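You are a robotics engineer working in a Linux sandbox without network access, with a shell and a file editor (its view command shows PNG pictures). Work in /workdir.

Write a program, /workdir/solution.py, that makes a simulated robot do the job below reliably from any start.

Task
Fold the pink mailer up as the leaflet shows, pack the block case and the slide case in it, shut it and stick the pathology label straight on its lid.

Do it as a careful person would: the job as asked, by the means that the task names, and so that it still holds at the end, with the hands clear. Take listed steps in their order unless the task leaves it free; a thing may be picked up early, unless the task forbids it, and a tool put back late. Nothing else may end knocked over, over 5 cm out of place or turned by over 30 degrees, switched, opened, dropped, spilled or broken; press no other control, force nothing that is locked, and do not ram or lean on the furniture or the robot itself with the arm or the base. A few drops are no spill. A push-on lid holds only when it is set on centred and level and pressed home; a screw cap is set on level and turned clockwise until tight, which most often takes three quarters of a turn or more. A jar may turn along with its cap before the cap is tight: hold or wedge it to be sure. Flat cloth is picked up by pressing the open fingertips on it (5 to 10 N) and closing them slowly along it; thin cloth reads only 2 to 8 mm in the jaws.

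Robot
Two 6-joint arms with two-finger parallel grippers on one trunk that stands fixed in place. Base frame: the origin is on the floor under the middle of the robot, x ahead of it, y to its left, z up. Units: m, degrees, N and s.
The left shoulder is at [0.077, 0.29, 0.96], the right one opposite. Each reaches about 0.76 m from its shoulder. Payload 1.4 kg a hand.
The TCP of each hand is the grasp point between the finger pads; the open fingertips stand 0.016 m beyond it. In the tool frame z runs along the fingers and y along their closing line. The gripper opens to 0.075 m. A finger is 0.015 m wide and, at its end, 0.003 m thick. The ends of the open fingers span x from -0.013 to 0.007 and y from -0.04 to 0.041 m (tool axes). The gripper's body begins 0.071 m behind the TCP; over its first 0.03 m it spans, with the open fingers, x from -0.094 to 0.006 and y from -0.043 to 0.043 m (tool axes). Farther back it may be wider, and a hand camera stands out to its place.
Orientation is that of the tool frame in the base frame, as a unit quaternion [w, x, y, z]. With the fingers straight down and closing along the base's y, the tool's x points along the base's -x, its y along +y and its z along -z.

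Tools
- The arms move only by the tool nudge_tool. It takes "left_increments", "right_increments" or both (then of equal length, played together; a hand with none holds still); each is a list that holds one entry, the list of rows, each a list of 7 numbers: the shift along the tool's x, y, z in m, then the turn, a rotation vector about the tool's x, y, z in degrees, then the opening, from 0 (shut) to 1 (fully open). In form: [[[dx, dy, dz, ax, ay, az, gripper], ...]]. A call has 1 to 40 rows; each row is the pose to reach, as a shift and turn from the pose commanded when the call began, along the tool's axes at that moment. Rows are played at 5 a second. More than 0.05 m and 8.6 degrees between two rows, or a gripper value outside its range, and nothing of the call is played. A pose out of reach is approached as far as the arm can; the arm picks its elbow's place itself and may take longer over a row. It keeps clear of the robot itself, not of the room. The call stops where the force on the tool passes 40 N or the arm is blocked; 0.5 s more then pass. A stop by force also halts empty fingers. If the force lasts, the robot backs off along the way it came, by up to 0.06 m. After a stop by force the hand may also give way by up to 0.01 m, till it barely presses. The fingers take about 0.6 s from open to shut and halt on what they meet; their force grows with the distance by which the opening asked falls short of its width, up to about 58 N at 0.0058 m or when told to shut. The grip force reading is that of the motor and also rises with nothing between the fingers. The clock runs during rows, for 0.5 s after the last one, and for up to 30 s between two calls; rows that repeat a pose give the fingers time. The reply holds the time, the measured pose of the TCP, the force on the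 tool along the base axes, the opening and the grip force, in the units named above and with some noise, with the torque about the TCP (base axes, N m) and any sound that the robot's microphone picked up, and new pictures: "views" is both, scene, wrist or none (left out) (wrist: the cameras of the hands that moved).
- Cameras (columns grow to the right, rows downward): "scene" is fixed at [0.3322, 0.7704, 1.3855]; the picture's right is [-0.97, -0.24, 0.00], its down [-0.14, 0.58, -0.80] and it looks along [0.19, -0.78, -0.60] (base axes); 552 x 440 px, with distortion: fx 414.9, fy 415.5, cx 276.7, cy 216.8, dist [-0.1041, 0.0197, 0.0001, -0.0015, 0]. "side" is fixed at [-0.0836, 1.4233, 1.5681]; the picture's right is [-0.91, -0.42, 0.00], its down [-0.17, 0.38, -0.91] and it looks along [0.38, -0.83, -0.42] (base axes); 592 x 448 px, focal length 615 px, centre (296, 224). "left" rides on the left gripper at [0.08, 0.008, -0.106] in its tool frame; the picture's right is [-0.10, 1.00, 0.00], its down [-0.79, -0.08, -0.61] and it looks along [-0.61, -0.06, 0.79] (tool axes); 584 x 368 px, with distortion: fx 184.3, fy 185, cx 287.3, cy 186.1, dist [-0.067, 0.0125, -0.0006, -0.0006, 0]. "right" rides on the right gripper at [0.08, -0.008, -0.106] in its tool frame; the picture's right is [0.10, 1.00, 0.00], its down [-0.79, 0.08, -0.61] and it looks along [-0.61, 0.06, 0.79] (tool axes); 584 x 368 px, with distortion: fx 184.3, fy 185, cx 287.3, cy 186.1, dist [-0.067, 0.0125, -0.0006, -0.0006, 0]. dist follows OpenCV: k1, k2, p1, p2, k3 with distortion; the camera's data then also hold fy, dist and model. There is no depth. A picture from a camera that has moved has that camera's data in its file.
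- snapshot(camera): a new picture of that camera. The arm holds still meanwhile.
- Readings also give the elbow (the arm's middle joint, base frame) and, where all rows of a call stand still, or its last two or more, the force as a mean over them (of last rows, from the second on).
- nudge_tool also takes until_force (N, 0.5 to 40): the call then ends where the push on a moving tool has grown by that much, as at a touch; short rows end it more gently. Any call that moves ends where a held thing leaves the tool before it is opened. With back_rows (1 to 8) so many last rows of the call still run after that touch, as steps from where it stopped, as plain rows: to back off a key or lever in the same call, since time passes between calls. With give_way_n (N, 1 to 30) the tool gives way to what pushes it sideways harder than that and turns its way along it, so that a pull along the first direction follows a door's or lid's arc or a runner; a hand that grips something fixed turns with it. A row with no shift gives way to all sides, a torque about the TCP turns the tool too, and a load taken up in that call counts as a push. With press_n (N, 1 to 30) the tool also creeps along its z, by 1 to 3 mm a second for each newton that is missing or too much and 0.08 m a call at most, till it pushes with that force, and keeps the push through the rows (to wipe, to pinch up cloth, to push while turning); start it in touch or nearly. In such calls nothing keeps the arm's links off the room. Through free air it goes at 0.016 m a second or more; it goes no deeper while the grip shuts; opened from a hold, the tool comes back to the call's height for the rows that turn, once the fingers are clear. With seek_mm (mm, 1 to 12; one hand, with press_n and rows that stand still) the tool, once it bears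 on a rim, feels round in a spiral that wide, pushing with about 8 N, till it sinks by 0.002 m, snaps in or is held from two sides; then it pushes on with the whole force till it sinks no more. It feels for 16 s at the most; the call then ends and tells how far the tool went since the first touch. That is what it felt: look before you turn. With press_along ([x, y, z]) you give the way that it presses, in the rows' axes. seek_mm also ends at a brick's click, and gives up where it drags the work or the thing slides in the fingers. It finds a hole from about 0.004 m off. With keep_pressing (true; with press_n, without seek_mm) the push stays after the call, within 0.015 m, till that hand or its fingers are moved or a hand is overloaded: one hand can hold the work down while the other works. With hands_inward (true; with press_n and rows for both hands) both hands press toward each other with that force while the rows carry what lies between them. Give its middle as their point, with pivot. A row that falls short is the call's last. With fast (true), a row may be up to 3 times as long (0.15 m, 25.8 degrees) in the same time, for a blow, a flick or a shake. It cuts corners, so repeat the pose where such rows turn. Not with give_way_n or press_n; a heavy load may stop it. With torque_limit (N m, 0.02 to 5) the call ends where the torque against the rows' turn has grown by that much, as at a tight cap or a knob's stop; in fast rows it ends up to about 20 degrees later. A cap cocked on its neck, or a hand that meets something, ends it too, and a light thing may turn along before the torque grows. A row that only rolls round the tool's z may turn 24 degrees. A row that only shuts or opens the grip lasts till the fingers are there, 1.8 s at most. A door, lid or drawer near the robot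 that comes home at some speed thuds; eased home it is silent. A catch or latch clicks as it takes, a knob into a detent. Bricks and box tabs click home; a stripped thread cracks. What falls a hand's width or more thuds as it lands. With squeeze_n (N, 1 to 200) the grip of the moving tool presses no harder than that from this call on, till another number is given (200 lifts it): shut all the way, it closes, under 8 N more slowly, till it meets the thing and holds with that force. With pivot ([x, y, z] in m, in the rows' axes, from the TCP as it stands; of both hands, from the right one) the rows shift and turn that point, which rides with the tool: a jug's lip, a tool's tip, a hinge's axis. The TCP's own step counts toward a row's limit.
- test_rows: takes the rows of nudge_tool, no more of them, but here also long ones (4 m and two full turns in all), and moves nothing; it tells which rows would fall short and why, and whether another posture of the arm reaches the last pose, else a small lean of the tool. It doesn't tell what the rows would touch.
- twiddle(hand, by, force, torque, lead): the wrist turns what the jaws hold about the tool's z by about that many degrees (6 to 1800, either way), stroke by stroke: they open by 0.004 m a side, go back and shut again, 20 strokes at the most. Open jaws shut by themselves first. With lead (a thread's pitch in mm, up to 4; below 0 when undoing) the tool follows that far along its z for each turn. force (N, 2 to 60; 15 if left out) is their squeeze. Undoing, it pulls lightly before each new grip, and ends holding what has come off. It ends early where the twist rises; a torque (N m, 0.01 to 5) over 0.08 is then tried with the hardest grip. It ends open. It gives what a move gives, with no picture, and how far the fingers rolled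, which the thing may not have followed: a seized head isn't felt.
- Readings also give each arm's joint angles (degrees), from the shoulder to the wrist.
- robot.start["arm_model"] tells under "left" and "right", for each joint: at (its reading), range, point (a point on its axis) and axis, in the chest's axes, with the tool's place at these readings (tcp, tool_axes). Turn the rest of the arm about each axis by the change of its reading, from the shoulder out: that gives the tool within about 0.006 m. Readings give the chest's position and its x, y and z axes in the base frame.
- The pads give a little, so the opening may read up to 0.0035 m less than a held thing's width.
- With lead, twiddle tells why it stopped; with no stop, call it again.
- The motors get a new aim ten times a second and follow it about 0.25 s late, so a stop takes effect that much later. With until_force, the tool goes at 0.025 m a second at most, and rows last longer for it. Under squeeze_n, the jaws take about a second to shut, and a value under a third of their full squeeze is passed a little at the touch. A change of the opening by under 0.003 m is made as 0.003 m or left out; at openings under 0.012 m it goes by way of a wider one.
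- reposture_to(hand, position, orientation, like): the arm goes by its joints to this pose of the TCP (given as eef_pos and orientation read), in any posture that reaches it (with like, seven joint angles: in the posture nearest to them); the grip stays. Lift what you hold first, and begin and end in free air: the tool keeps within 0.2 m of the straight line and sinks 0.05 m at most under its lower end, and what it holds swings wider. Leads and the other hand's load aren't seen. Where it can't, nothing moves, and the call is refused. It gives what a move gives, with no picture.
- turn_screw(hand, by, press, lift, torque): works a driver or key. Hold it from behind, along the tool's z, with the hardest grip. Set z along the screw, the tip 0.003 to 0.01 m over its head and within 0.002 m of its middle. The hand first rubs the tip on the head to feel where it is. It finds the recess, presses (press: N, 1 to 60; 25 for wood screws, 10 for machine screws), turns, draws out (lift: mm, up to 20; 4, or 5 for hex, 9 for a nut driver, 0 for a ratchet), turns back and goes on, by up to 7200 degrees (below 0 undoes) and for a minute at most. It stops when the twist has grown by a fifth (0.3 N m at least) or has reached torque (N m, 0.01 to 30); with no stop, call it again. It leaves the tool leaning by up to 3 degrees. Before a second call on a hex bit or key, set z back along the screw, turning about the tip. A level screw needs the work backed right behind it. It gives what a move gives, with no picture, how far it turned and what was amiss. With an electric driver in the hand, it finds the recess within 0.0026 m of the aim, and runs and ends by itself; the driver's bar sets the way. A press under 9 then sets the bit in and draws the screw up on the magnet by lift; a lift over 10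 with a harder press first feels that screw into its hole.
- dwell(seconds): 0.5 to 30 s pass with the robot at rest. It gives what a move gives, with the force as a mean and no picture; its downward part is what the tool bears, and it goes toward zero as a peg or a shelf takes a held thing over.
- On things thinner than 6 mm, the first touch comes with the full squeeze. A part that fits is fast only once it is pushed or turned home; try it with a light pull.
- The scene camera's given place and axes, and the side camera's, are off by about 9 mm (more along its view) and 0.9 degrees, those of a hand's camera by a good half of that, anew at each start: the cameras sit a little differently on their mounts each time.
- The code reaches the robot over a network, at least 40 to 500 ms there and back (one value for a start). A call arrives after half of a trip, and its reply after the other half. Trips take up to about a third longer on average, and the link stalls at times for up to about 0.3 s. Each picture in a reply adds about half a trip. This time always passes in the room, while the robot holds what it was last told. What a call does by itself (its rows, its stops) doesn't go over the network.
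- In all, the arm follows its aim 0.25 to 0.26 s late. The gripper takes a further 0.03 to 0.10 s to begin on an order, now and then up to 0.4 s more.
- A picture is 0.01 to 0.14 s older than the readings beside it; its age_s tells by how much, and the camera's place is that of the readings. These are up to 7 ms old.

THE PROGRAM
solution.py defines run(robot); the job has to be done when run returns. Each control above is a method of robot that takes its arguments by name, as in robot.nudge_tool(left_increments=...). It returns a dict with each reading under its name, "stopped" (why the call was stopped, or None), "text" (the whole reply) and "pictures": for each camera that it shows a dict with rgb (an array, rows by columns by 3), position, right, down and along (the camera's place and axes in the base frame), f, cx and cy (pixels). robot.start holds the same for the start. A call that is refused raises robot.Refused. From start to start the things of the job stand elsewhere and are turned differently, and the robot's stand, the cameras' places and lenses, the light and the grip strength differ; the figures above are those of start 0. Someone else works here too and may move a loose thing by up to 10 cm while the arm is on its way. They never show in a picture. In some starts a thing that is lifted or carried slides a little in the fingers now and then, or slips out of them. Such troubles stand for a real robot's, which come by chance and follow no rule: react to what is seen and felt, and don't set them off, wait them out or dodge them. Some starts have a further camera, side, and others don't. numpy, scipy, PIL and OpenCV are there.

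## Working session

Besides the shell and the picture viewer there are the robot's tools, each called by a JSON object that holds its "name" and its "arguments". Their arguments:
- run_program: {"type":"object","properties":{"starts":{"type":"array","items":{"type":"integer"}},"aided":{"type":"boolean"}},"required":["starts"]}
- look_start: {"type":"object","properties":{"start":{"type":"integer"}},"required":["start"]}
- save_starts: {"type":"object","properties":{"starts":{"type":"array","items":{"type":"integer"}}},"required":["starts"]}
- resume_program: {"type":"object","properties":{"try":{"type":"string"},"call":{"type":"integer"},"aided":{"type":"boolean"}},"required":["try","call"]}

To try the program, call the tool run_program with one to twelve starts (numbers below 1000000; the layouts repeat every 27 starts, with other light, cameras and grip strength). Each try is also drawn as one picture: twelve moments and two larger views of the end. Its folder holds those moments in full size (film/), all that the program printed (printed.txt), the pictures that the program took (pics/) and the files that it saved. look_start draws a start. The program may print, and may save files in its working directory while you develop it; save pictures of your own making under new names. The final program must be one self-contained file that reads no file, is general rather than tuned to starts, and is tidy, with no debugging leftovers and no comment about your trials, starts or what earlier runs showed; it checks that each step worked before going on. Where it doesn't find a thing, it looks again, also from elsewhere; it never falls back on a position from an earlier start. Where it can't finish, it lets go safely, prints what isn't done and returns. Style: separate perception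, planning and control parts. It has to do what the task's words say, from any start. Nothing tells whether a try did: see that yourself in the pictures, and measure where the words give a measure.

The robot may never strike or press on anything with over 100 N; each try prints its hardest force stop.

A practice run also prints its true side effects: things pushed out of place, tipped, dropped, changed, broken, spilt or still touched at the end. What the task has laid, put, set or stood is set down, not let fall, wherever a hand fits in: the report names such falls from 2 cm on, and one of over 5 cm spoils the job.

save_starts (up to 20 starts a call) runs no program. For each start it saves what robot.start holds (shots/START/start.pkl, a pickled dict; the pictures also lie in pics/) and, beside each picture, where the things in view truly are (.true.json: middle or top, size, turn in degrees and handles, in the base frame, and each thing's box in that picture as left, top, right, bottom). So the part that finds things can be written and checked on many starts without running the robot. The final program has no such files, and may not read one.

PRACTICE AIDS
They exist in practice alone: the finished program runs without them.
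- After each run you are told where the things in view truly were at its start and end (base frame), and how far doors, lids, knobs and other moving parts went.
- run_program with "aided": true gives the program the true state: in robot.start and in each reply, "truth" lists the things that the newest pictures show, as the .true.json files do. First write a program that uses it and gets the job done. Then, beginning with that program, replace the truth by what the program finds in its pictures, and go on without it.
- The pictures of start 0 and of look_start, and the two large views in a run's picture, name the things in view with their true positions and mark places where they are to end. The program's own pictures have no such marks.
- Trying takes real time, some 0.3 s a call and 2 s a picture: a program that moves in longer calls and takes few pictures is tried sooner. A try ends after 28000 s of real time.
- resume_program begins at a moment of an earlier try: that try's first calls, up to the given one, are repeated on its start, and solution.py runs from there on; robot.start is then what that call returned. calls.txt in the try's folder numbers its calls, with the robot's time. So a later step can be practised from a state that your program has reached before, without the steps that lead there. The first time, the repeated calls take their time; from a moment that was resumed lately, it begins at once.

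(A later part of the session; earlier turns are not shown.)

```bash
cd /workdir; cat src/d_see.py
```

```text
# ----------------------------------------------------------------------------------------------
# Perception
# ----------------------------------------------------------------------------------------------

CANVAS = np.array([640, 400])
CONTRAST = np.array([[1 / 3, 1.5, 0], [1 / 3, -1.5, -1], [1 / 3, 0, 1]], np.float32)
TABLE_COLOUR = np.array([172, 186, 176])
OFFSET_SPREAD = np.array([0.6, 0.6, 0.8, 2.5, 2.5, 2.5])
MOUNT_SPREAD = np.array([4, 4, 4, 0.35, 0.35, 0.35])
JOINT_SLACK = np.array([0.08, 0.1, 0.1, 0.15, 0.15, 0.15])
CELL = 2.0
GRID = np.dstack(np.meshgrid(np.arange(150, 880, CELL), np.arange(-520, 660, CELL), indexing='ij'))

# A flat piece of a thing: its pose, its shape and which of its edge points can be told in a picture.
Face = namedtuple('Face', 'frame sheet shown')
# Points of a thing's edges (by face, and in that face's frame) and where a picture shows them.
Edges = namedtuple('Edges', 'faces points pixels normals weights')


def ramp(values, low, high):
    return np.clip((values - low) / (high - low), 0, 1)


def tints(rgb):
    """Brightness, and how much redder and bluer than green."""
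    red, green, blue = np.moveaxis(rgb, -1, 0)
    return rgb.mean(-1), (red - green) / (red + green + 10), (blue - green) / (blue + green + 10)


def pink(rgb):
    _, red, blue = tints(rgb)
    return ramp(red, 0.05, 0.1) * ramp(blue, -0.2, -0.1)


def yellow(rgb):
    _, red, blue = tints(rgb)
    return ramp(red, -0.04, 0.02) * ramp(blue, -0.15, -0.35)


def green(rgb):
    _, red, blue = tints(rgb)
    return ramp(red, -0.12, -0.3) * ramp(blue, -0.05, -0.15)


def white(rgb):
    brightness, red, blue = tints(rgb)
    return ramp(brightness, 90, 130) * ramp(red, 0.1, 0.06) * ramp(red, -0.025, -0.01) * ramp(blue, -0.2, -0.1)


def table_top(rgb):
    brightness, red, blue = tints(rgb)
    return (brightness > 80) & (-0.08 < red) & (red + blue < -0.032) & (-0.08 < blue) & (blue < 0) & (red < -0.012)


COLOURS = {'block case': yellow, 'slide case': green, 'label': white}


class Sheet:
    """A polygon with points along its edges and all over it."""

    def __init__(self, outline, thickness=0.0):
        self.thickness, self.low = thickness, outline.min(0)
        self.mask = np.zeros(np.ceil(2 * np.ptp(outline, axis=0)[::-1]).astype(int), np.uint8)
        cv2.fillPoly(self.mask, [np.round(2 * (outline - self.low)).astype(np.int32)], 1)
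        points, normals = [], []
        for start, end in zip(outline, np.roll(outline, -1, 0)):
            count = int(np.linalg.norm(end - start) / 4)
            points += list(np.linspace(start, end, count + 1)[1:-1])
            normals += [unit((end - start)[::-1] * (1, -1))] * max(count - 1, 0)
        self.points, self.normals = np.array(points), np.array(normals)
        self.normals[outline_distance(outline, self.points + 0.2 * self.normals) < 0] *= -1
        spots = self.low + np.ptp(outline, axis=0) * np.random.default_rng(0).random((self.mask.size // 400, 2))
        self.spots = spots[self.covers(spots)]

    def covers(self, spots):
        cells = np.floor(2 * (spots - self.low))
        within = (cells >= 0).all(1) & (cells < self.mask.shape[::-1]).all(1)
        within[within] = self.mask[tuple(cells[within].astype(int).T[::-1])]
        return within


def rectangle(length, width):
    return Sheet(np.array([(-1, -1), (1, -1), (1, 1), (-1, 1)]) * (length, width) / 2)


SHEETS = {name: Sheet(panel.outline, CARD) for name, panel in PANELS.items()}
CREASE_POINTS = {name: {crease: SHEETS[PANELS[crease].parent if crease == name else crease].covers(
    sheet.points + sheet.normals) for crease in CREASES if name in (crease, PANELS[crease].parent)}
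    for name, sheet in SHEETS.items()}



def mailer_faces(mailer, skip=()):
    """A crease shows only where it is folded, and less exactly than a cut edge."""
    faces = []
    for name, frame in mailer.frames().items():
        shown = np.full(len(SHEETS[name].points), float(name not in skip))
        for crease, points in CREASE_POINTS[name].items():
            shown[points] *= 0.4 * (abs(mailer.angles[crease]) > 35)
        faces.append(Face(frame, SHEETS[name], shown))
    return faces


def block_faces(length, width, height):
    parts = [(pose(position=height * Z), rectangle(length, width))]
    for sign in (-1, 1) if height else ():
        parts += [(pose(turn(X, 90), (0, sign * width / 2, height / 2)), rectangle(length, height)),
                  (pose(turn(Y, 90), (sign * length / 2, 0, height / 2)), rectangle(height, width))]
    return [Face(frame, sheet, np.ones(len(sheet.points))) for frame, sheet in parts]


THING_FACES = {name: block_faces(*size) for name, size in SIZES.items()}


def thing_faces(name, place):
    return [face._replace(frame=place @ face.frame) for face in THING_FACES[name]]


def first_hits(faces, eye, rays):
    """After how many of its lengths each ray meets a face."""
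    nearest = np.full(len(rays), np.inf)
    for frame, sheet, _ in faces:
        start, directions = (eye - frame[:3, 3]) @ frame[:3, :3], rays @ frame[:3, :3]
        along = (sheet.thickness / 2 - start[2]) / (directions[:, 2] + 1e-12)
        met = (along > 0) & (along < nearest) & sheet.covers(start[:2] + along[:, None] * directions[:, :2])
        nearest[met] = along[met]
    return nearest


def camera_pose(data):
    return pose(Rotation.from_matrix(np.column_stack([data['right'], data['down'], data['along']])).as_matrix(),
                np.multiply(data['position'], 1000))


class Camera:
    """A hand's camera: its lens, its colour cast and its place on the hand."""

    def __init__(self, arm, reply):
        data = reply['pictures'][arm.hand]
        self.arm, self.focal = arm, data['f']
        self.given = inverse(read_tool(reply, arm.hand)) @ camera_pose(data)
        self.error = np.zeros(6)
        lens = np.array([[data['f'], 0, data['cx'] - 0.5], [0, data.get('fy', data['f']), data['cy'] - 0.5], [0, 0, 1]])
        plain = np.array([[self.focal, 0, CANVAS[0] / 2], [0, self.focal, CANVAS[1] / 2], [0, 0, 1]])
        self.maps = cv2.initUndistortRectifyMap(lens, np.array(data.get('dist', np.zeros(5)), float), None, plain,
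                                                tuple(map(int, CANVAS)), cv2.CV_32FC1)
        self.outside = self.straighten(np.ones(data['rgb'].shape[:2])) < 0.99
        self.gains = None

    def balanced(self, rgb, eye):
        """A picture freed of the cast that the table shows in the camera's first picture."""
        if self.gains is None:
            pixels = self.project(eye, np.array(list(product(range(300, 700, 8), range(-350, 400, 8), [TABLE]))))
            colours = rgb[tuple(pixels[((pixels >= 0) & (pixels < CANVAS)).all(1)].astype(int).T[::-1])]
            colours = colours[colours.mean(1) > 0.75 * np.percentile(colours.mean(1), 90)]
            red = tints(colours)[1]
            self.gains = np.float32(TABLE_COLOUR / np.median(colours[red < np.percentile(red, 10) + 0.05], 0))
        return rgb * self.gains

    def straighten(self, image):
        return cv2.remap(np.asarray(image, np.float32), *self.maps, cv2.INTER_LINEAR)

    def project(self, eye, points):
        """Pixels of points, for a pose of the camera. Points behind it land far outside the picture."""
        local = (points - eye[:3, 3]) @ eye[:3, :3]
        return np.where(local[..., 2:] > 10, self.focal * local[..., :2] / np.maximum(local[..., 2:], 10) + CANVAS / 2, -999)


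class Picture:
    """A picture without distortion or colour cast, and the arm's posture in which it was taken."""

    def __init__(self, camera, data, arms):
        arm = camera.arm
        self.camera, self.hand = camera, arm.hand
        self.joints = solve(arm.hand, camera_pose(data) @ inverse(camera.given))
        self.slack = JOINT_SLACK + 0.3 * abs(yielding(arm.hand, self.joints, arm.force))
        self.jitter = np.zeros(6)
        self.rgb = camera.balanced(cv2.GaussianBlur(camera.straighten(data['rgb']), (0, 0), 0.6), self.eye())
        self.soft = cv2.GaussianBlur(self.rgb, (0, 0), 1.2)
        points = np.vstack([apply(each.tool, hand_cloud(each.width)) for each in arms.values()])
        depths = (points - self.eye()[:3, 3]) @ self.eye()[:3, 2]
        hands = np.zeros(CANVAS[::-1], np.uint8)
        for pixel, depth in zip(camera.project(self.eye(), points).astype(int), depths):
            if depth > 30:
                cv2.circle(hands, tuple(map(int, pixel)), int(camera.focal * (8 if camera.error.any() else 16) / depth), 1, -1)
        brightness, red, blue = tints(self.soft)
        hands &= (brightness < 110) & (abs(red) < 0.085) & (abs(blue) < 0.06)
        hands = cv2.morphologyEx(hands, cv2.MORPH_OPEN, np.ones((3, 3)))
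        self.blocked = cv2.dilate(hands | camera.outside, np.ones((7, 7)), borderValue=1).astype(np.float32)

    def eye(self, jitter=None, offsets=None, error=None):
        """The camera's true pose, as far as it is known."""
        camera = self.camera
        joints = self.joints + (self.jitter if jitter is None else jitter)
        joints = joints + (camera.arm.offsets if offsets is None else offsets)
        return forward(self.hand, joints) @ camera.given @ from_twist(camera.error if error is None else error)

    def sample(self, image, pixels, border=0):
        flat = np.reshape(pixels, (len(pixels), -1, 2)).astype(np.float32)
        values = cv2.remap(image, flat, None, cv2.INTER_LINEAR, borderValue=border)
        return values.reshape(*pixels.shape[:-1], *image.shape[2:])

    def plan_view(self, colour, z):
        """Which cells of the grid have a colour, if all that is seen lay at one height."""
        pixels = self.camera.project(self.eye(), np.dstack([GRID, np.full(GRID.shape[:2], z)]))
        return np.uint8(self.sample(np.float32(colour(self.soft) * (1 - self.blocked)), pixels) > 0.5)

    def expected_edges(self, faces):
        """The edge points of a thing that nothing hides, and which of them lie on its outline."""
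        eye, parts = self.eye(), []
        for index, (frame, sheet, shown) in enumerate(faces):
            local = apply(inverse(frame), eye[:3, 3])
            points = np.c_[sheet.points, np.full(len(shown), sheet.thickness * (local[2] > 0))]
            facing = ramp(abs(unit(local - points)[:, 2]), 0.08, 0.25)
            outward = np.c_[sheet.normals, np.zeros(len(shown))] @ frame[:3, :3].T
            parts.append((np.full(len(shown), index), points, apply(frame, points), outward,
                          np.cross(frame[:3, 2], outward), shown * facing))
        indices, points, places, outward, along, weights = map(np.concatenate, zip(*parts))
        pixels = self.camera.project(eye, places)
        along = self.camera.project(eye, places + along) - pixels
        normals = unit(along[:, ::-1] * (1, -1))
        normals *= np.sign(((self.camera.project(eye, places + outward) - pixels) * normals).sum(1))[:, None]
        weights = weights * np.minimum(np.linalg.norm(along, axis=1), 1)
        rays = places - outward - eye[:3, 3]
        seen = (weights > 0) & (self.sample(self.blocked, pixels, 1) < 0.5)
        seen[seen] = (1 - first_hits(faces, eye[:3, 3], rays[seen])) * np.linalg.norm(rays[seen], axis=1) < 2.5
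        outermost = np.isinf(self.depths(faces, (pixels + 5 * normals)[seen]))
        return Edges(indices[seen], points[seen], pixels[seen], normals[seen], weights[seen]), outermost

    def depths(self, faces, pixels):
        """How far ahead of the camera a thing is at some pixels."""
        eye = self.eye()
        rays = np.c_[(pixels - CANVAS / 2) / self.camera.focal, np.ones(len(pixels))]
        return first_hits(faces, eye[:3, 3], rays @ eye[:3, :3].T)

    def find_edges(self, faces, colour, radius):
        """Move each expected edge point to the best step nearby that has the thing's colour on its inner side.

        Returns the edges and how well each is borne out."""
        edges, outermost = self.expected_edges(faces)
        if not len(edges.faces):
            return edges, edges.weights
        offsets = np.arange(-radius - 2.5, radius + 2.6, 0.5)
        lines = edges.pixels[:, None] + offsets[:, None] * edges.normals[:, None]
        along = edges.normals[:, None, ::-1] * (1.5, -1.5)
        profiles = sum(self.sample(self.rgb, lines + side * along) for side in (-1, 0, 1)) / 3
        steps = np.linalg.norm((profiles[:, 6:-2] - profiles[:, 2:-6]) @ CONTRAST, axis=2)
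        before, step, after = steps[:, :-2], steps[:, 1:-1], steps[:, 2:]
        coloured, offsets = colour(profiles), offsets[5:-5]
        support = (ramp(step / (profiles[:, 1:-9].mean(2) + 20), 0.025, 0.12) * (step >= before) * (step > after)
                   * coloured[:, 1:-9] * (1 - 0.9 * outermost[:, None] * coloured[:, 10:])
                   * (1 - self.sample(self.blocked, lines, 1)[:, 5:-5]))
        merit = support * np.exp(-0.7 * (offsets / radius) ** 2) * step ** 0.15
        best = np.arange(len(merit)), merit.argmax(1)
        shift = offsets[best[1]] + np.clip(((after - before) / (8 * step - 4 * (before + after) + 1e-6))[best], -0.3, 0.3)
        return edges._replace(pixels=edges.pixels + shift[:, None] * edges.normals), support[best]

    def misses(self, edges, faces, eye):
        """By how many pixels a thing's edges miss those found."""
        frames = np.array([face.frame for face in faces])[edges.faces]
        places = np.einsum('nij,nj->ni', frames[:, :3, :3], edges.points) + frames[:, :3, 3]
        return ((self.camera.project(eye, places) - edges.pixels) * edges.normals).sum(1)

    def agreement(self, faces, colour):
        """A score of how well a thing's edges and outline fit the picture."""
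        edges, support = self.find_edges(faces, colour, 1.5)
        pixels = 5 * np.argwhere(self.blocked[::5, ::5] < 0.5)[:, ::-1]
        columns, rows = pixels[np.isfinite(self.depths(faces, pixels))].T
        return edges.weights @ (support - 0.45) + 0.5 * (colour(self.soft[rows, columns]) - 0.5).sum()


def descend(misses, weights, values, spread, scale, steps=2):
    """Robust least squares, with each value held toward zero by its spread."""
    for _ in range(steps):
        errors = misses(values)
        slopes = np.array([misses(values + 0.01 * row) - errors for row in np.eye(len(values))]).T / 0.01
        change = np.zeros(len(values))
        for _ in range(4):
            trust = weights / (1 + ((errors + slopes @ change) / scale) ** 2)
            information = slopes.T @ (slopes * trust[:, None]) + np.diag(spread ** -2.0)
            change = -np.linalg.solve(information, slopes.T @ (trust * errors) + values / spread ** 2)
        values = values + change
    return values


Fit = namedtuple('Fit', 'values support edges')


def fit(pictures, make, spread, colour, radii, slack=0.0):
    """Fit a thing's edges to pictures. make gives its faces for some values near zero."""
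    count = len(spread)
    spread = np.r_[spread, np.ravel([picture.slack + slack for picture in pictures])]
    values = np.r_[np.zeros(count), np.ravel([picture.jitter for picture in pictures])]

    def misses(values):
        faces, jitters = make(values[:count]), values[count:].reshape(-1, 6)
        return np.concatenate([picture.misses(each, faces, picture.eye(jitter))
                               for picture, each, jitter in zip(pictures, edges, jitters)])

    for radius in radii:
        faces = make(values[:count])
        edges, supports = zip(*(picture.find_edges(faces, colour, radius) for picture in pictures))
        expected = sum(each.weights.sum() for each in edges)
        edges = [each._replace(weights=each.weights * support) for each, support in zip(edges, supports)]
        weights = np.concatenate([each.weights for each in edges])
        values = descend(misses, weights, values, spread, 0.3 + radius / 5, 1)
        for picture, jitter in zip(pictures, values[count:].reshape(-1, 6)):
            picture.jitter = jitter
    return Fit(values[:count], weights @ (abs(misses(values)) < 1.2) / (expected + 10), edges)


def moved(place, values):
    """A pose shifted by the first three values, then turned about the vertical by the fourth."""
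    return pose(turn(Z, values[3]) @ place[:3, :3], place[:3, 3] + values[:3])


def find_mailer(pictures, mailer, reach, swing):
    """Search roughly for the mailer, within a distance and a turn of where it was."""
    points = np.vstack([apply(frame, np.pad(sheet.spots, ((0, 0), (0, 1))))
                        for frame, sheet, _ in mailer_faces(Mailer(pose(), mailer.angles))])
    points = points[np.linspace(0, len(points) - 1, 400).astype(int)]
    images = [(2 * cv2.GaussianBlur(pink(picture.soft), (0, 0), 1.5) - 1) * (1 - picture.blocked) for picture in pictures]
    place = mailer.place
    for step, turn_step in ((reach / 14, swing / 15 + 2), (reach / 60, swing / 60 + 0.5)):
        shifts = np.arange(-reach, reach + step / 2, step)
        places = np.float32(place[:3, 3] + list(product(shifts, shifts, [0])))
        yaws = yaw_of(place) + np.arange(-swing, swing + turn_step / 2, turn_step)
        scores = np.array([sum(picture.sample(image, picture.camera.project(
            np.float32(picture.eye()), places[:, None] + np.float32(points @ turn(Z, yaw).T))).sum(1)
            for picture, image in zip(pictures, images)) for yaw in yaws])
        row, column = np.unravel_index(scores.argmax(), scores.shape)
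        place, reach, swing = pose(turn(Z, yaws[row]), places[column]), 2 * step, turn_step
    return Mailer(place, mailer.angles)


def fit_mailer(pictures, mailer, spreads, radii, skip=(), slack=0.0):
    """Fit the mailer's place, and the creases for which a spread is given."""
    def changed(values):
        angles = {name: mailer.angles[name] + value for name, value in zip(spreads, values[4:])}
        return Mailer(moved(mailer.place, values * (np.arange(len(values)) != 2)), {**mailer.angles, **angles})

    result = fit(pictures, lambda values: mailer_faces(changed(values), skip),
                 [15, 15, 1, 5, *spreads.values()], pink, radii, slack)
    return changed(result.values), result


def track_mailer(pictures, mailer, unsure):
    """The mailer as the pictures show it, or None. The unsure creases may be folded anyhow."""
    def score(guess):
        return (sum(picture.agreement(mailer_faces(guess), pink) for picture in pictures)
                - sum(abs(guess.angles[name] - mailer.angles[name]) for name in unsure) / 20)

    loose = set(unsure)
    for name in CREASES:
        if PANELS[name].parent in loose:
            loose.add(name)
    spreads = {name: 6 if name in loose else 3 if abs(angle) > 8 else 1 for name, angle in mailer.angles.items()}
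    for searched in (False, True):
        seen = find_mailer(pictures, mailer, 130, 45) if searched else mailer
        seen, _ = fit_mailer(pictures, seen, {}, (14, 10, 7, 5, 3, 2), loose)
        for name in unsure:
            seen = max((seen.folded({name: angle}) for angle in np.arange(-12, 132, 4.0)), key=score)
        seen = max(seen, seen.folded(dict.fromkeys(unsure, 90)), key=score) if len(unsure) > 1 else seen
        seen, result = fit_mailer(pictures, seen, spreads, (5, 4, 3, 2, 2))
        if result.support > 0.45:
            return seen
        for picture in pictures:
            picture.jitter = np.zeros(6)
    return None


def fit_thing(pictures, name, place, tilt=0.1):
    """A case's or the label's pose near a rough one, or None. The cases bear white labels."""
    def changed(values):
        return moved(place, values) @ from_twist(np.r_[0, 0, 0, values[4:], 0])

    result = fit(pictures, lambda values: thing_faces(name, changed(values)), (12, 12, 3, 8, tilt, tilt),
                 lambda rgb: np.maximum(COLOURS[name](rgb), white(rgb)), (9, 7, 5, 3, 2, 2))
    return changed(result.values) if result.support > 0.42 else None


def patches(mask):
    """The corners of rectangles round the parts of a plan view, with narrow and with wide gaps filled."""
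    for closed in (5, 33):
        solid = cv2.morphologyEx(mask, cv2.MORPH_CLOSE, np.ones((closed, closed)))
        solid = cv2.morphologyEx(solid, cv2.MORPH_OPEN, cv2.getStructuringElement(cv2.MORPH_ELLIPSE, (9, 9)))
        for contour in cv2.findContours(solid, cv2.RETR_EXTERNAL, cv2.CHAIN_APPROX_SIMPLE)[0]:
            yield GRID[0, 0] + CELL * cv2.boxPoints(cv2.minAreaRect(contour))[:, ::-1]


def find_thing(pictures, name, z):
    """A case's or the label's pose, wherever it stands at about some height, or None."""
    length, width, height = SIZES[name]
    guesses = []
    for picture in pictures:
        for corners in patches(picture.plan_view(COLOURS[name], z + height / 2)):
            for along, across in permutations(np.diff(corners[:3], axis=0)):
                misfit = abs(np.linalg.norm(along) - length) + abs(np.linalg.norm(across) - width)
                yaw = wrap(np.degrees(np.arctan2(along[1], along[0])) + 90, 180) - 90
                guesses.append((misfit, flat_pose(*corners.mean(0), yaw, z), picture))
    for misfit, place, picture in sorted(guesses, key=lambda guess: guess[0])[:6]:
        place = fit_thing([picture], name, place) if misfit < 24 + 1.5 * height else None
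        if place is not None:
            return place
    return None


class Table:
    """The table's near edge and the free room on its top."""

    def __init__(self, pictures):
        bare, card, other = (np.max([picture.plan_view(colour, TABLE) for picture in pictures], 0)
                             for colour in (table_top, pink, lambda rgb: ~table_top(rgb)))
        first = cv2.morphologyEx(bare & (1 - other), cv2.MORPH_OPEN, np.ones((7, 7))).argmax(0)
        columns = np.arange(len(first))
        edge = GRID[first, columns][(first > 0) & (card[first - 5, columns] == 0)][::4]
        self.slant, self.near = siegelslopes(*edge.T)
        free = cv2.morphologyEx(bare | card | (self.inside(GRID) < 12), cv2.MORPH_CLOSE, np.ones((7, 7)))
        free = cv2.morphologyEx(free, cv2.MORPH_OPEN, np.ones((25, 25)))
        free[GRID[..., 0] < 170] = 0
        self.distances = CELL * (distance_transform_edt(free) - distance_transform_edt(1 - free))

    def inside(self, points):
        return points[..., 0] - self.near - self.slant * points[..., 1]

    def clearance(self, points):
        cells = np.clip(((points[..., :2] - GRID[0, 0]) / CELL).astype(int), 0, np.subtract(GRID.shape[:2], 1))
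        return self.distances[cells[..., 0], cells[..., 1]]


class Eyes(dict):
    """Both cameras, and what is learnt about the arms from their pictures."""

    def __init__(self, arms):
        super().__init__({hand: Camera(arms[hand], arms.robot.start) for hand in HANDS})
        self.arms = arms
        self.series, self.touches = [], []

    def take(self, *hands):
        return [Picture(self[hand], self.arms.robot.snapshot(camera=hand)['pictures'][hand], self.arms) for hand in hands]

    def note_touch(self, hand):
        """The shut fingers now press lightly on the flat blank."""
        self.touches.append((hand, self.arms[hand].joints))

    def calibrate(self, pictures, blank):
        """Learn the joints' offsets and the cameras' seats from one more series of pictures of the
        resting blank. Returns the blank, or None if the pictures contradict each other."""
        sightings, places = [], []
        for picture in pictures:
            seen, result = fit_mailer([picture], find_mailer([picture], blank, 56, 12), {},
                                      (24, 18, 14, 10, 7, 4, 3, 2), slack=OFFSET_SPREAD)
            picture.jitter = np.zeros(6)
            if result.support > 0.55:
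                sightings.append((picture, result.edges[0]))
                places.append(seen.place)
        if {picture.hand for picture, _ in sightings} != set(HANDS):
            return None
        series = self.series + [(places[0], sightings)]
        shots = [(index, *shot) for index, (_, sightings) in enumerate(series) for shot in sightings]
        spread = np.r_[np.tile(np.r_[OFFSET_SPREAD, MOUNT_SPREAD], 2), 2, np.tile((100, 100, 30), len(series)),
                       np.ravel([picture.slack for _, picture, _ in shots])]
        tips = hand_cloud(0.0)[hand_cloud(0.0)[:, 2] == TIP[2]]

        def unpack(values):
            arms, rise, blanks, jitters = np.split(values, (24, 25, 25 + 3 * len(series)))
            return (dict(zip(HANDS, arms.reshape(2, 2, 6))), jitters.reshape(-1, 6), [
                flat_pose(*place[:2, 3] + shift[:2], yaw_of(place) + shift[2], TABLE + rise[0])
                for (place, _), shift in zip(series, blanks.reshape(-1, 3))])

        def misses(values):
            arms, jitters, blanks = unpack(values)
            heights = [apply(forward(hand, joints + arms[hand][0]), tips)[:, 2].min() for hand, joints in self.touches]
            return np.concatenate([0.3 * (np.array(heights) + 1 - CARD - blanks[0][2, 3])] + [
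                picture.misses(edges, [Face(blanks[index], None, None)] * len(PANELS), picture.eye(jitter, *arms[picture.hand]))
                for (index, picture, edges), jitter in zip(shots, jitters)])

        values = np.zeros(len(spread))
        weights = np.concatenate([np.full(len(self.touches), 15), *(edges.weights for _, _, edges in shots)])
        for scale in (50, 3, 0.7):
            values = descend(misses, weights, values, spread, scale)
        arms, jitters, blanks = unpack(values)
        if abs(jitters / JOINT_SLACK).max() > 6:
            return None
        self.series = series
        for hand, camera in self.items():
            camera.arm.correct(arms[hand][0])
            camera.error = arms[hand][1]
        for (_, picture, _), jitter in zip(shots, jitters):
            picture.jitter = jitter
        return Mailer(blanks[-1])
```

```bash
cd /workdir; cat src/g_job.py | sed -n 1,290p
```

```text
# ----------------------------------------------------------------------------------------------
# The job
# ----------------------------------------------------------------------------------------------


class Job(Skills):
    def __init__(self, robot):
        super().__init__(robot)
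        self.done = set()

    def is_placed(self, shift=16, swing=5):
        place, target = place_of(self.mailer), working_place(self.table, self.mailer)
        room, best = working_room(self.table, self.mailer, [place, target])
        return np.linalg.norm((place - target)[:2]) < shift and abs(wrap(place[2] - SQUARE)) < swing and room >= min(0, best - 6)

    def slide(self, force=4.0):
        """Drag the blank toward its working place under the shut fingers of both hands."""
        for hand, arm in self.arms.items():
            if arm.force.any():
                self.let_up(hand)
        start = self.mailer.place
        stop = next_stop(self.table, self.mailer, working_place(self.table, self.mailer))
        end, rows = self.planner.stroke(self.table, self.mailer, stop)
        self.make_way('left', rows[0]['left'])
        for hand, tool in rows[0].items():
            self.travel(hand, shifted(tool, 25 * Z), 0.0)
        if not self.glance() or max(apart(start, self.mailer.place)) > 12:
            return self.look('left')
        self.arms.move(**{hand: [Way(tool, step=7), Way(force=-force * Z, rows=2)] for hand, tool in rows[0].items()})
        for hand in HANDS:
            self.eyes.note_touch(hand)
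        self.arms.move(**{hand: [Way(after[hand], force=force * (0.6 * unit((after[hand] - before[hand])[:3, 3]) - Z), rows=1)
                                 for before, after in zip(rows, rows[1:])] for hand in HANDS})
        self.arms.move(**{hand: [Way(arm.tool, force=-force * Z, rows=1), Way(force=NO_FORCE, rows=2),
                                 Way(shifted(arm.tool, 45 * Z))] for hand, arm in self.arms.items()})
        self.mailer = Mailer(end, self.mailer.angles)
        if not self.glance():
            self.look('left')

    def start_ear(self, hand, wall):
        """Bend a flat ear up from the table, far enough for a finger to get behind it later."""
        sign, name, (flip, angle) = SIDES[hand], f'{hand} {wall} ear', (1, 60) if wall == 'back' else (-1, 44)
        swings = [Swing(self.mailer, name, (128.3 * sign, 76 * flip), aim(back, -sign * tilt), LIFT_GAP, (-25 * sign, 40 * flip))
                  for back, tilt in LIFT_LEANS]
        swing = self.hold_floor(OTHER[hand], 28, {swing: swing.catching(6, angle) for swing in swings})
        self.rise(hand, self.catch(hand, swing, 6, angle), 22)
        self.look(hand, {name: 18})

    def start_front(self, hand='left'):
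        """Get a finger under the front wall where its bent ear leaves a gap, and bend the wall up."""
        sign = SIDES[hand]
        swing = Swing(self.mailer, 'front', (103 * sign, -111.5), aim(15, 0, 90 * sign), 70.0, (60 * sign, 22))
        self.hold_floor(OTHER[hand], 28, {swing: swing.catching(6, 62, f'{hand} front ear')})
        self.rise(hand, self.catch(hand, swing, 5.5, 62), 30)
        self.look(hand, {'front': 25})

    def push_front(self, angle, seconds, hand='left'):
        sign = SIDES[hand]
        swings = [Swing(self.mailer, 'front', (60 * sign, -114.5), aim(back, -10 * sign, 90 * sign)) for back in (15, 5)]
        self.push_over(hand, swings, partial(self.hold_floor, OTHER[hand], 28), 15, angle, seconds)

    def front_ear_scene(self, hand, wall, angle, lean, spin, gap=0.0, slant=0):
        sign, name = SIDES[hand], f'{hand} front ear'
        mailer = self.mailer.folded({'front': wall, name: angle})
        way = self.pinch_way(mailer, name, ((109 + slant / 3) * sign, slant / 5 - 99),
                             aim(lean, 0, sign * (spin - 90)) @ turn(Y, -slant))
        return Scene(way._replace(gap=gap), mailer, (name, 'front'))

    def straighten_ear(self, hand):
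        """Pinch a bent front ear and bend it back, or it would jam on the side wall's blank."""
        wall, ear = self.mailer.angles['front'], self.mailer.angles[f'{hand} front ear']
        scene = partial(self.front_ear_scene, hand)
        lean, flip = self.hold_floor(OTHER[hand], 28, {
            (lean, flip): [scene(wall, ear, lean, ear + flip, 36), scene(88, -26, 2, flip - 26)]
            for lean, flip in product(np.clip(90 - wall, 0, (30, 22)), (180, 0))})
        around = scene(wall, ear, lean, ear + flip, 36).way
        self.travel(hand, backed_off(around.tool, 35), around.gap, then=[
            around, scene(90 - lean, ear, lean, ear + flip, 10).way._replace(rows=4), Way(gap=0.0, rows=1), Way(rows=1)])
        bent = scene(88, -26, 2, flip - 26).way
        self.arms.move(**{hand: [scene(88, ear / 2, 2, ear / 2 + flip).way._replace(force=self.turned(3 * Y)),
                                 bent._replace(force=self.turned(2 * Y))]})
        self.rise(hand, [Way(shifted(bent.tool, self.turned(-15 * Y)), 45.0, NO_FORCE, rows=3)], 40)
        self.look(hand, {'front': max(wall, 48), f'{hand} front ear': -3})

    def set_front_ear(self, hand):
        """Pinch an ear of the standing front wall and turn it in, far enough for it to stay square."""
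        start = self.mailer.angles[f'{hand} front ear']

        def scene(slant, angle, spin=None, gap=0.0):
            return self.front_ear_scene(hand, 86 - slant / 3, angle, 4 + slant / 3, spin or angle, gap, slant)

        slant, spin = self.hold_floor(OTHER[hand], 16, {
            (slant, spin): [scene(slant, 162), scene(slant, start, spin, 36), scene(slant, 90), scene(slant, 130)]
            for slant, spin in product((0, 10, 20), np.maximum(start, (30, 45)))}, enough=8)
        around = scene(slant, start, spin, 38).way
        self.travel(hand, backed_off(around.tool, 35), around.gap, then=[
            around, *(scene(slant, start + share * (spin - start), spin, 17 * (1 - share)).way._replace(rows=2)
                      for share in (0, 0.5, 1)), Way(rows=1)])
        self.arms.move(**{hand: [scene(slant, angle).way for angle in np.linspace(spin, 162, 10)[1:]]})
        self.arms.wait(5)
        ways = [scene(slant, angle).way for angle in np.linspace(162, 92, 6)[1:]]
        self.rise(hand, [*ways, Way(gap=22.0, rows=1), Way(rows=1)], 35)
        self.look(hand, {f'{hand} front ear': 94})

    def set_back_ear(self, hand):
        """Fold an ear of the lying back wall over, far enough for it to stay square."""
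        sign = SIDES[hand]
        swings = [Swing(self.mailer, f'{hand} back ear', (128.3 * sign, 80), aim(back, -sign * inward, sign * spin))
                  for back, inward, spin in ((15, 15, 0), (15, 25, 0), (30, 25, 45), (35, 30, 90))]
        self.push_over(hand, swings, partial(self.hold_floor, OTHER[hand], 20), 13, 166, 3)

    def raise_back(self, hand='left'):
        """Pinch a back ear and turn the back wall up by it, as far as the wrist allows.

        Returns whether the wall stands; the hand then keeps hold of it."""
        sign, name = SIDES[hand], f'{hand} back ear'
        start, ear = self.mailer.angles['back'], self.mailer.angles[name]

        def scene(wall, lean, gap=0.0):
            swung = np.interp(wall, (start, start + 30), (ear, 76)) if start > 15 else ear
            mailer = self.mailer.folded({'back': wall, name: swung})
            rotation = turn(X, wall) @ aim(lean - start, sign * (swung - 90))
            force = -np.interp(wall, (0, 50, 85), (3, 7, 11)) * Z
            way = self.pinch_way(mailer, name, (113 * sign, 91), rotation, NO_FORCE if gap else force)
            return Scene(way._replace(gap=gap), mailer, (name,))

        if not self.arms[OTHER[hand]].force.any() or start < 15:
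            works = {None: [scene(86, start - 30)]}
            if self.mailer.angles[f'{OTHER[hand]} outer'] > 14:
                self.hold_wall(OTHER[hand], works)
            else:
                self.hold_down(OTHER[hand], [(-102 * sign, 10)], 24, works, (15, 25))
        lean, end = self.planner.choose(
            [(lean, min(86, start + 64 - lean)) for lean in (-14, -8, -3, 2, 8, 14, 20)],
            lambda lean, end: self.planner.trial(hand, (scene(start, lean, 30), scene(end, lean))), enough=11)
        around, arm = scene(start, lean, 30).way, self.arms[hand]
        if arm.gap == 30:
            self.arms.move(**{hand: [around]})
        else:
            self.travel(hand, shifted(around.tool, self.turned((0, -30, 35))), around.gap, then=[around])
        self.arms.settle(hand)
        self.arms.move(**{hand: [Way(gap=0.0, rows=1), Way(rows=1)]})
        self.arms.move(**{hand: [scene(wall, lean).way for wall in np.linspace(start, end, 9)]})
        if end < 86:
            self.arms.wait(3)
            self.arms.move(**{hand: [*(scene(wall, lean).way for wall in np.linspace(end, rest_angle(end), 4)),
                                     Way(force=NO_FORCE, rows=1), Way(gap=30.0, rows=1), Way(rows=1)]})
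        self.mailer = scene(end if end >= 86 else rest_angle(end), lean).mailer
        return end >= 86

    def start_side(self, hand):
        """Bend a side wall up from the table while the other hand holds the box."""
        sign, holder = SIDES[hand], apply(inverse(self.mailer.place) @ self.arms[OTHER[hand]].goal, TIP)
        swings = [(Swing(self.mailer, f'{hand} outer', (215 * sign, -10), aim(back, -sign * tilt), LIFT_GAP, holder[:2]),)
                  for back, tilt in LIFT_LEANS]
        swing, = self.planner.choose(swings, lambda swing: self.planner.trial(hand, swing.catching(5, 54, f'{hand} inner')))
        self.rise(hand, self.catch(hand, swing, 4.5, 54))
        self.look(hand, {swing.name: 18, f'{hand} top': 3})

    def roll_over(self, hand):
        """Raise a side wall and roll its inner half down over the ears, between the two fingers.

        Returns whether it went all the way."""
        sign, arm = SIDES[hand], self.arms[hand]
        outer, top, inner = (f'{hand} {part}' for part in ('outer', 'top', 'inner'))
        start, bent = self.mailer.angles[outer], self.mailer.angles[top] + self.mailer.angles[inner]

        def scene(wall, over, lean, load=1.0):
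            mailer = self.mailer.folded({outer: wall, top: over / 2, inner: over / 2})
            frames, early, straddling = mailer.frames(), wall + over < 75, over > 64
            tilt = np.interp(over, (45, 65, 85, 105, 125), (15, 25, 20, 10, 0))
            gap = np.interp(over, (65, 85, 105, 125, 145, 162, 178), (64, 60, 53, 43, 31, 20, 10))
            gap = gap if straddling else np.interp(wall + over, (45, 125), (10, 62))
            rotation = aim(lean * np.interp(wall, (30, 80), (0.3, 1)), -sign * (tilt + 0.8 * (90 - wall) * straddling))
            point = apply(frames[inner], (sign * (215 if early else 198), -6, -1.25))
            tool = reaching(self.turned(rotation), point, np.array([7, sign * (gap / 2 + 1.25), -1 if early else 16]))
            push = frames[outer][:3, 2] * (wall - start) / 50 if straddling and wall < 90 else frames[inner][:3, 2]
            force = load * crease_moment(top) / (48 if straddling or wall >= 90 else 115) * push
            return Scene(Way(tool, gap, force, 8), mailer, (outer, top, inner, f'{hand} front ear', f'{hand} back ear'))

        path = [(start, bent)] + [(wall, max(bent, over)) for wall, over in ((32, 16), (45, 22), (62, 28), (78, 36), (90, 45))
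                                  if wall > min(start + 5, 89)]
        rolling = [(90, over) for over in (65, 85, 105, 125, 145, 162, 178) if over > bent]

        def behind(lean, back):
            way, mailer, touched = scene(start, bent, lean)
            tool = backed_off(shifted(way.tool, self.turned((sign * (14 if bent <= 64 else 6), 0, 0))), back)
            return Scene(Way(tool, way.gap, NO_FORCE, 10), mailer, touched)

        lean, = self.planner.choose([(30,), (26,), (36,), (20,), (42,)], lambda lean: self.planner.trial(
            hand, [*(scene(*point, lean) for point in (path + rolling)[::-1]), behind(lean, 35)]), enough=8)
        self.travel(hand, *behind(lean, 35).way[:2], then=[behind(lean, 0).way, scene(start, bent, lean, 0.3).way])
        for part in (path[1:], rolling[:-4], rolling[-4:-2], rolling[-2:]):
            self.arms.move(**{hand: [Way(), *(scene(*point, lean).way for point in part)]})
            if arm.tool[2, 3] - arm.goal[2, 3] > 20:
                return False
        return True

    def lock_side(self, hand, clicks):
        """Squeeze a rolled wall lightly and slide the pads down it, until its tab clicks into the slot."""
        arm, gap = self.arms[hand], 7.6
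        top = arm.tool
        down = unit(top[:3, 2] - Z)
        for wanted in (15, 15, 19, 12, 19):
            if self.arms.clicks > clicks or arm.width < 4:
                break
            self.arms.move(**{hand: [Way(arm.tool, force=NO_FORCE, rows=2), Way(gap=14.0, rows=1), Way(top, step=8),
                                     Way(gap=gap, rows=1), Way(rows=2)]})
            grip = arm.grip
            for depth in (3, 8, 13, 19) if 6 < grip < 23 else ():
                if self.arms.clicks > clicks or top[2, 3] - arm.tool[2, 3] > 14 or np.linalg.norm(arm.felt) > 31:
                    break
                self.arms.move(**{hand: [Way(shifted(top, depth * down), force=1.3 * grip * down, rows=3)]})
            gap += np.clip((grip - wanted) / 10, -1.5, 1.5)

    def close_side(self, hand):
        """Make a side wall while the other hand holds the box. The hand then keeps hold of the wall."""
        creases, clicks = [f'{hand} {part}' for part in ('outer', 'top', 'inner')], self.arms.clicks
        for _ in range(7):
            if self.mailer.point(creases[2], 215 * SIDES[hand], 0)[2] - self.mailer.place[2, 3] < 18 and self.mailer.angles[creases[0]] < 45:
                self.start_side(hand)
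                continue
            if self.roll_over(hand):
                self.lock_side(hand, clicks)
            if self.arms.clicks > clicks:
                self.arms.move(**{hand: [Way(self.arms[hand].tool, 0.0, -16 * Z, rows=3)]})
                break
            self.let_go(hand, STROKE)
            self.look(hand, dict(zip(creases, (50, 50, 20))))
            if min(self.mailer.angles[name] for name in creases) > 80:
                break
        else:
            raise Failure(f'the {hand} side wall does not lock')
        self.done.add(f'{hand} side')
        self.mailer = self.mailer.folded({**dict(zip(creases, (90, 86, 94))), 'front': 89, 'back': 88,
                                          f'{hand} front ear': 90, f'{hand} back ear': 90})

    def close_right(self):
        """Hold the back wall up with the left hand while the right side is rolled over its ear."""
        if not any(self.raise_back() for _ in range(3)):
            raise Failure('the back wall does not come up')
        self.let_go('right', self.arms['right'].gap + 26 * (self.mailer.angles['right outer'] > 14))
        self.look('right', {'back': 86})
        if self.mailer.angles['back'] < 75:
            raise Failure('the back wall has slipped')
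        self.close_side('right')
        self.let_go('left', 18, self.turned((-10, -25, 50)))
        self.look('left')

    def close_left(self):
        if not self.arms['right'].force.any():
            self.hold_wall('right', {None: []})
        self.close_side('left')
        for hand in HANDS:
            self.let_go(hand, 24, -80 * self.arms[hand].goal[:3, 2])
        self.look('left', {'left outer': 90, 'right outer': 90})

    def shift_box(self, hand='left'):
        """Slide the box by its front wall to where both hands reach all around it."""
        arm, target = self.arms[hand], flat_pose(*working_place(self.table, self.mailer), self.mailer.place[2, 3])
        self.hold_wall(hand, {None: []})
        end = target @ inverse(self.mailer.place) @ arm.goal
        self.make_way(hand, end)
        self.arms.move(**{hand: [Way(force=-1 * Z, rows=2), Way(end, step=12)]})
        self.mailer = Mailer(target, self.mailer.angles)
        self.let_go(hand, 26, 45 * Z)
        self.look(hand)

    def pack(self, name, hand='right'):
        """Take a case by its long sides and set it down on the box's floor."""
        arm, width = self.arms[hand], SIZES[name][1]
        home = self.mailer.place @ pose(turn(Z, -90), (*PLACES[name], CARD))

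        def grip(tilt, lean):
            return reaching(turn(Z, 90) @ aim(lean, tilt), (9, 0, 13.5), PAD)

        def best_grip(case):
            def trial(*option):
                for place, opening, rise in ((case, 16, 0), (case, 16, 50), (home, 12, 0), (home, 12, 50)):
                    tool = shifted(place @ grip(*option), rise * Z)
                    yield self.planner.room(Stance(self.arms[hand], tool, width + opening), self.mailer, None, ())

            self.planner.obstacles.pop(name, None)
            return grip(*self.planner.choose(product((0, 5, 10), (34, 30, 38)), trial, enough=8))

        self.park(OTHER[hand])
        case = self.hover(name, lambda place: shifted(best_grip(place), 45 * Z), STROKE)
        self.arms.move(**{hand: [Way(case @ best_grip(case), width + 16, step=10)]})
        self.arms.settle(hand)
        self.arms.jaws(hand, 0.0, 3, squeeze_n=25)
```

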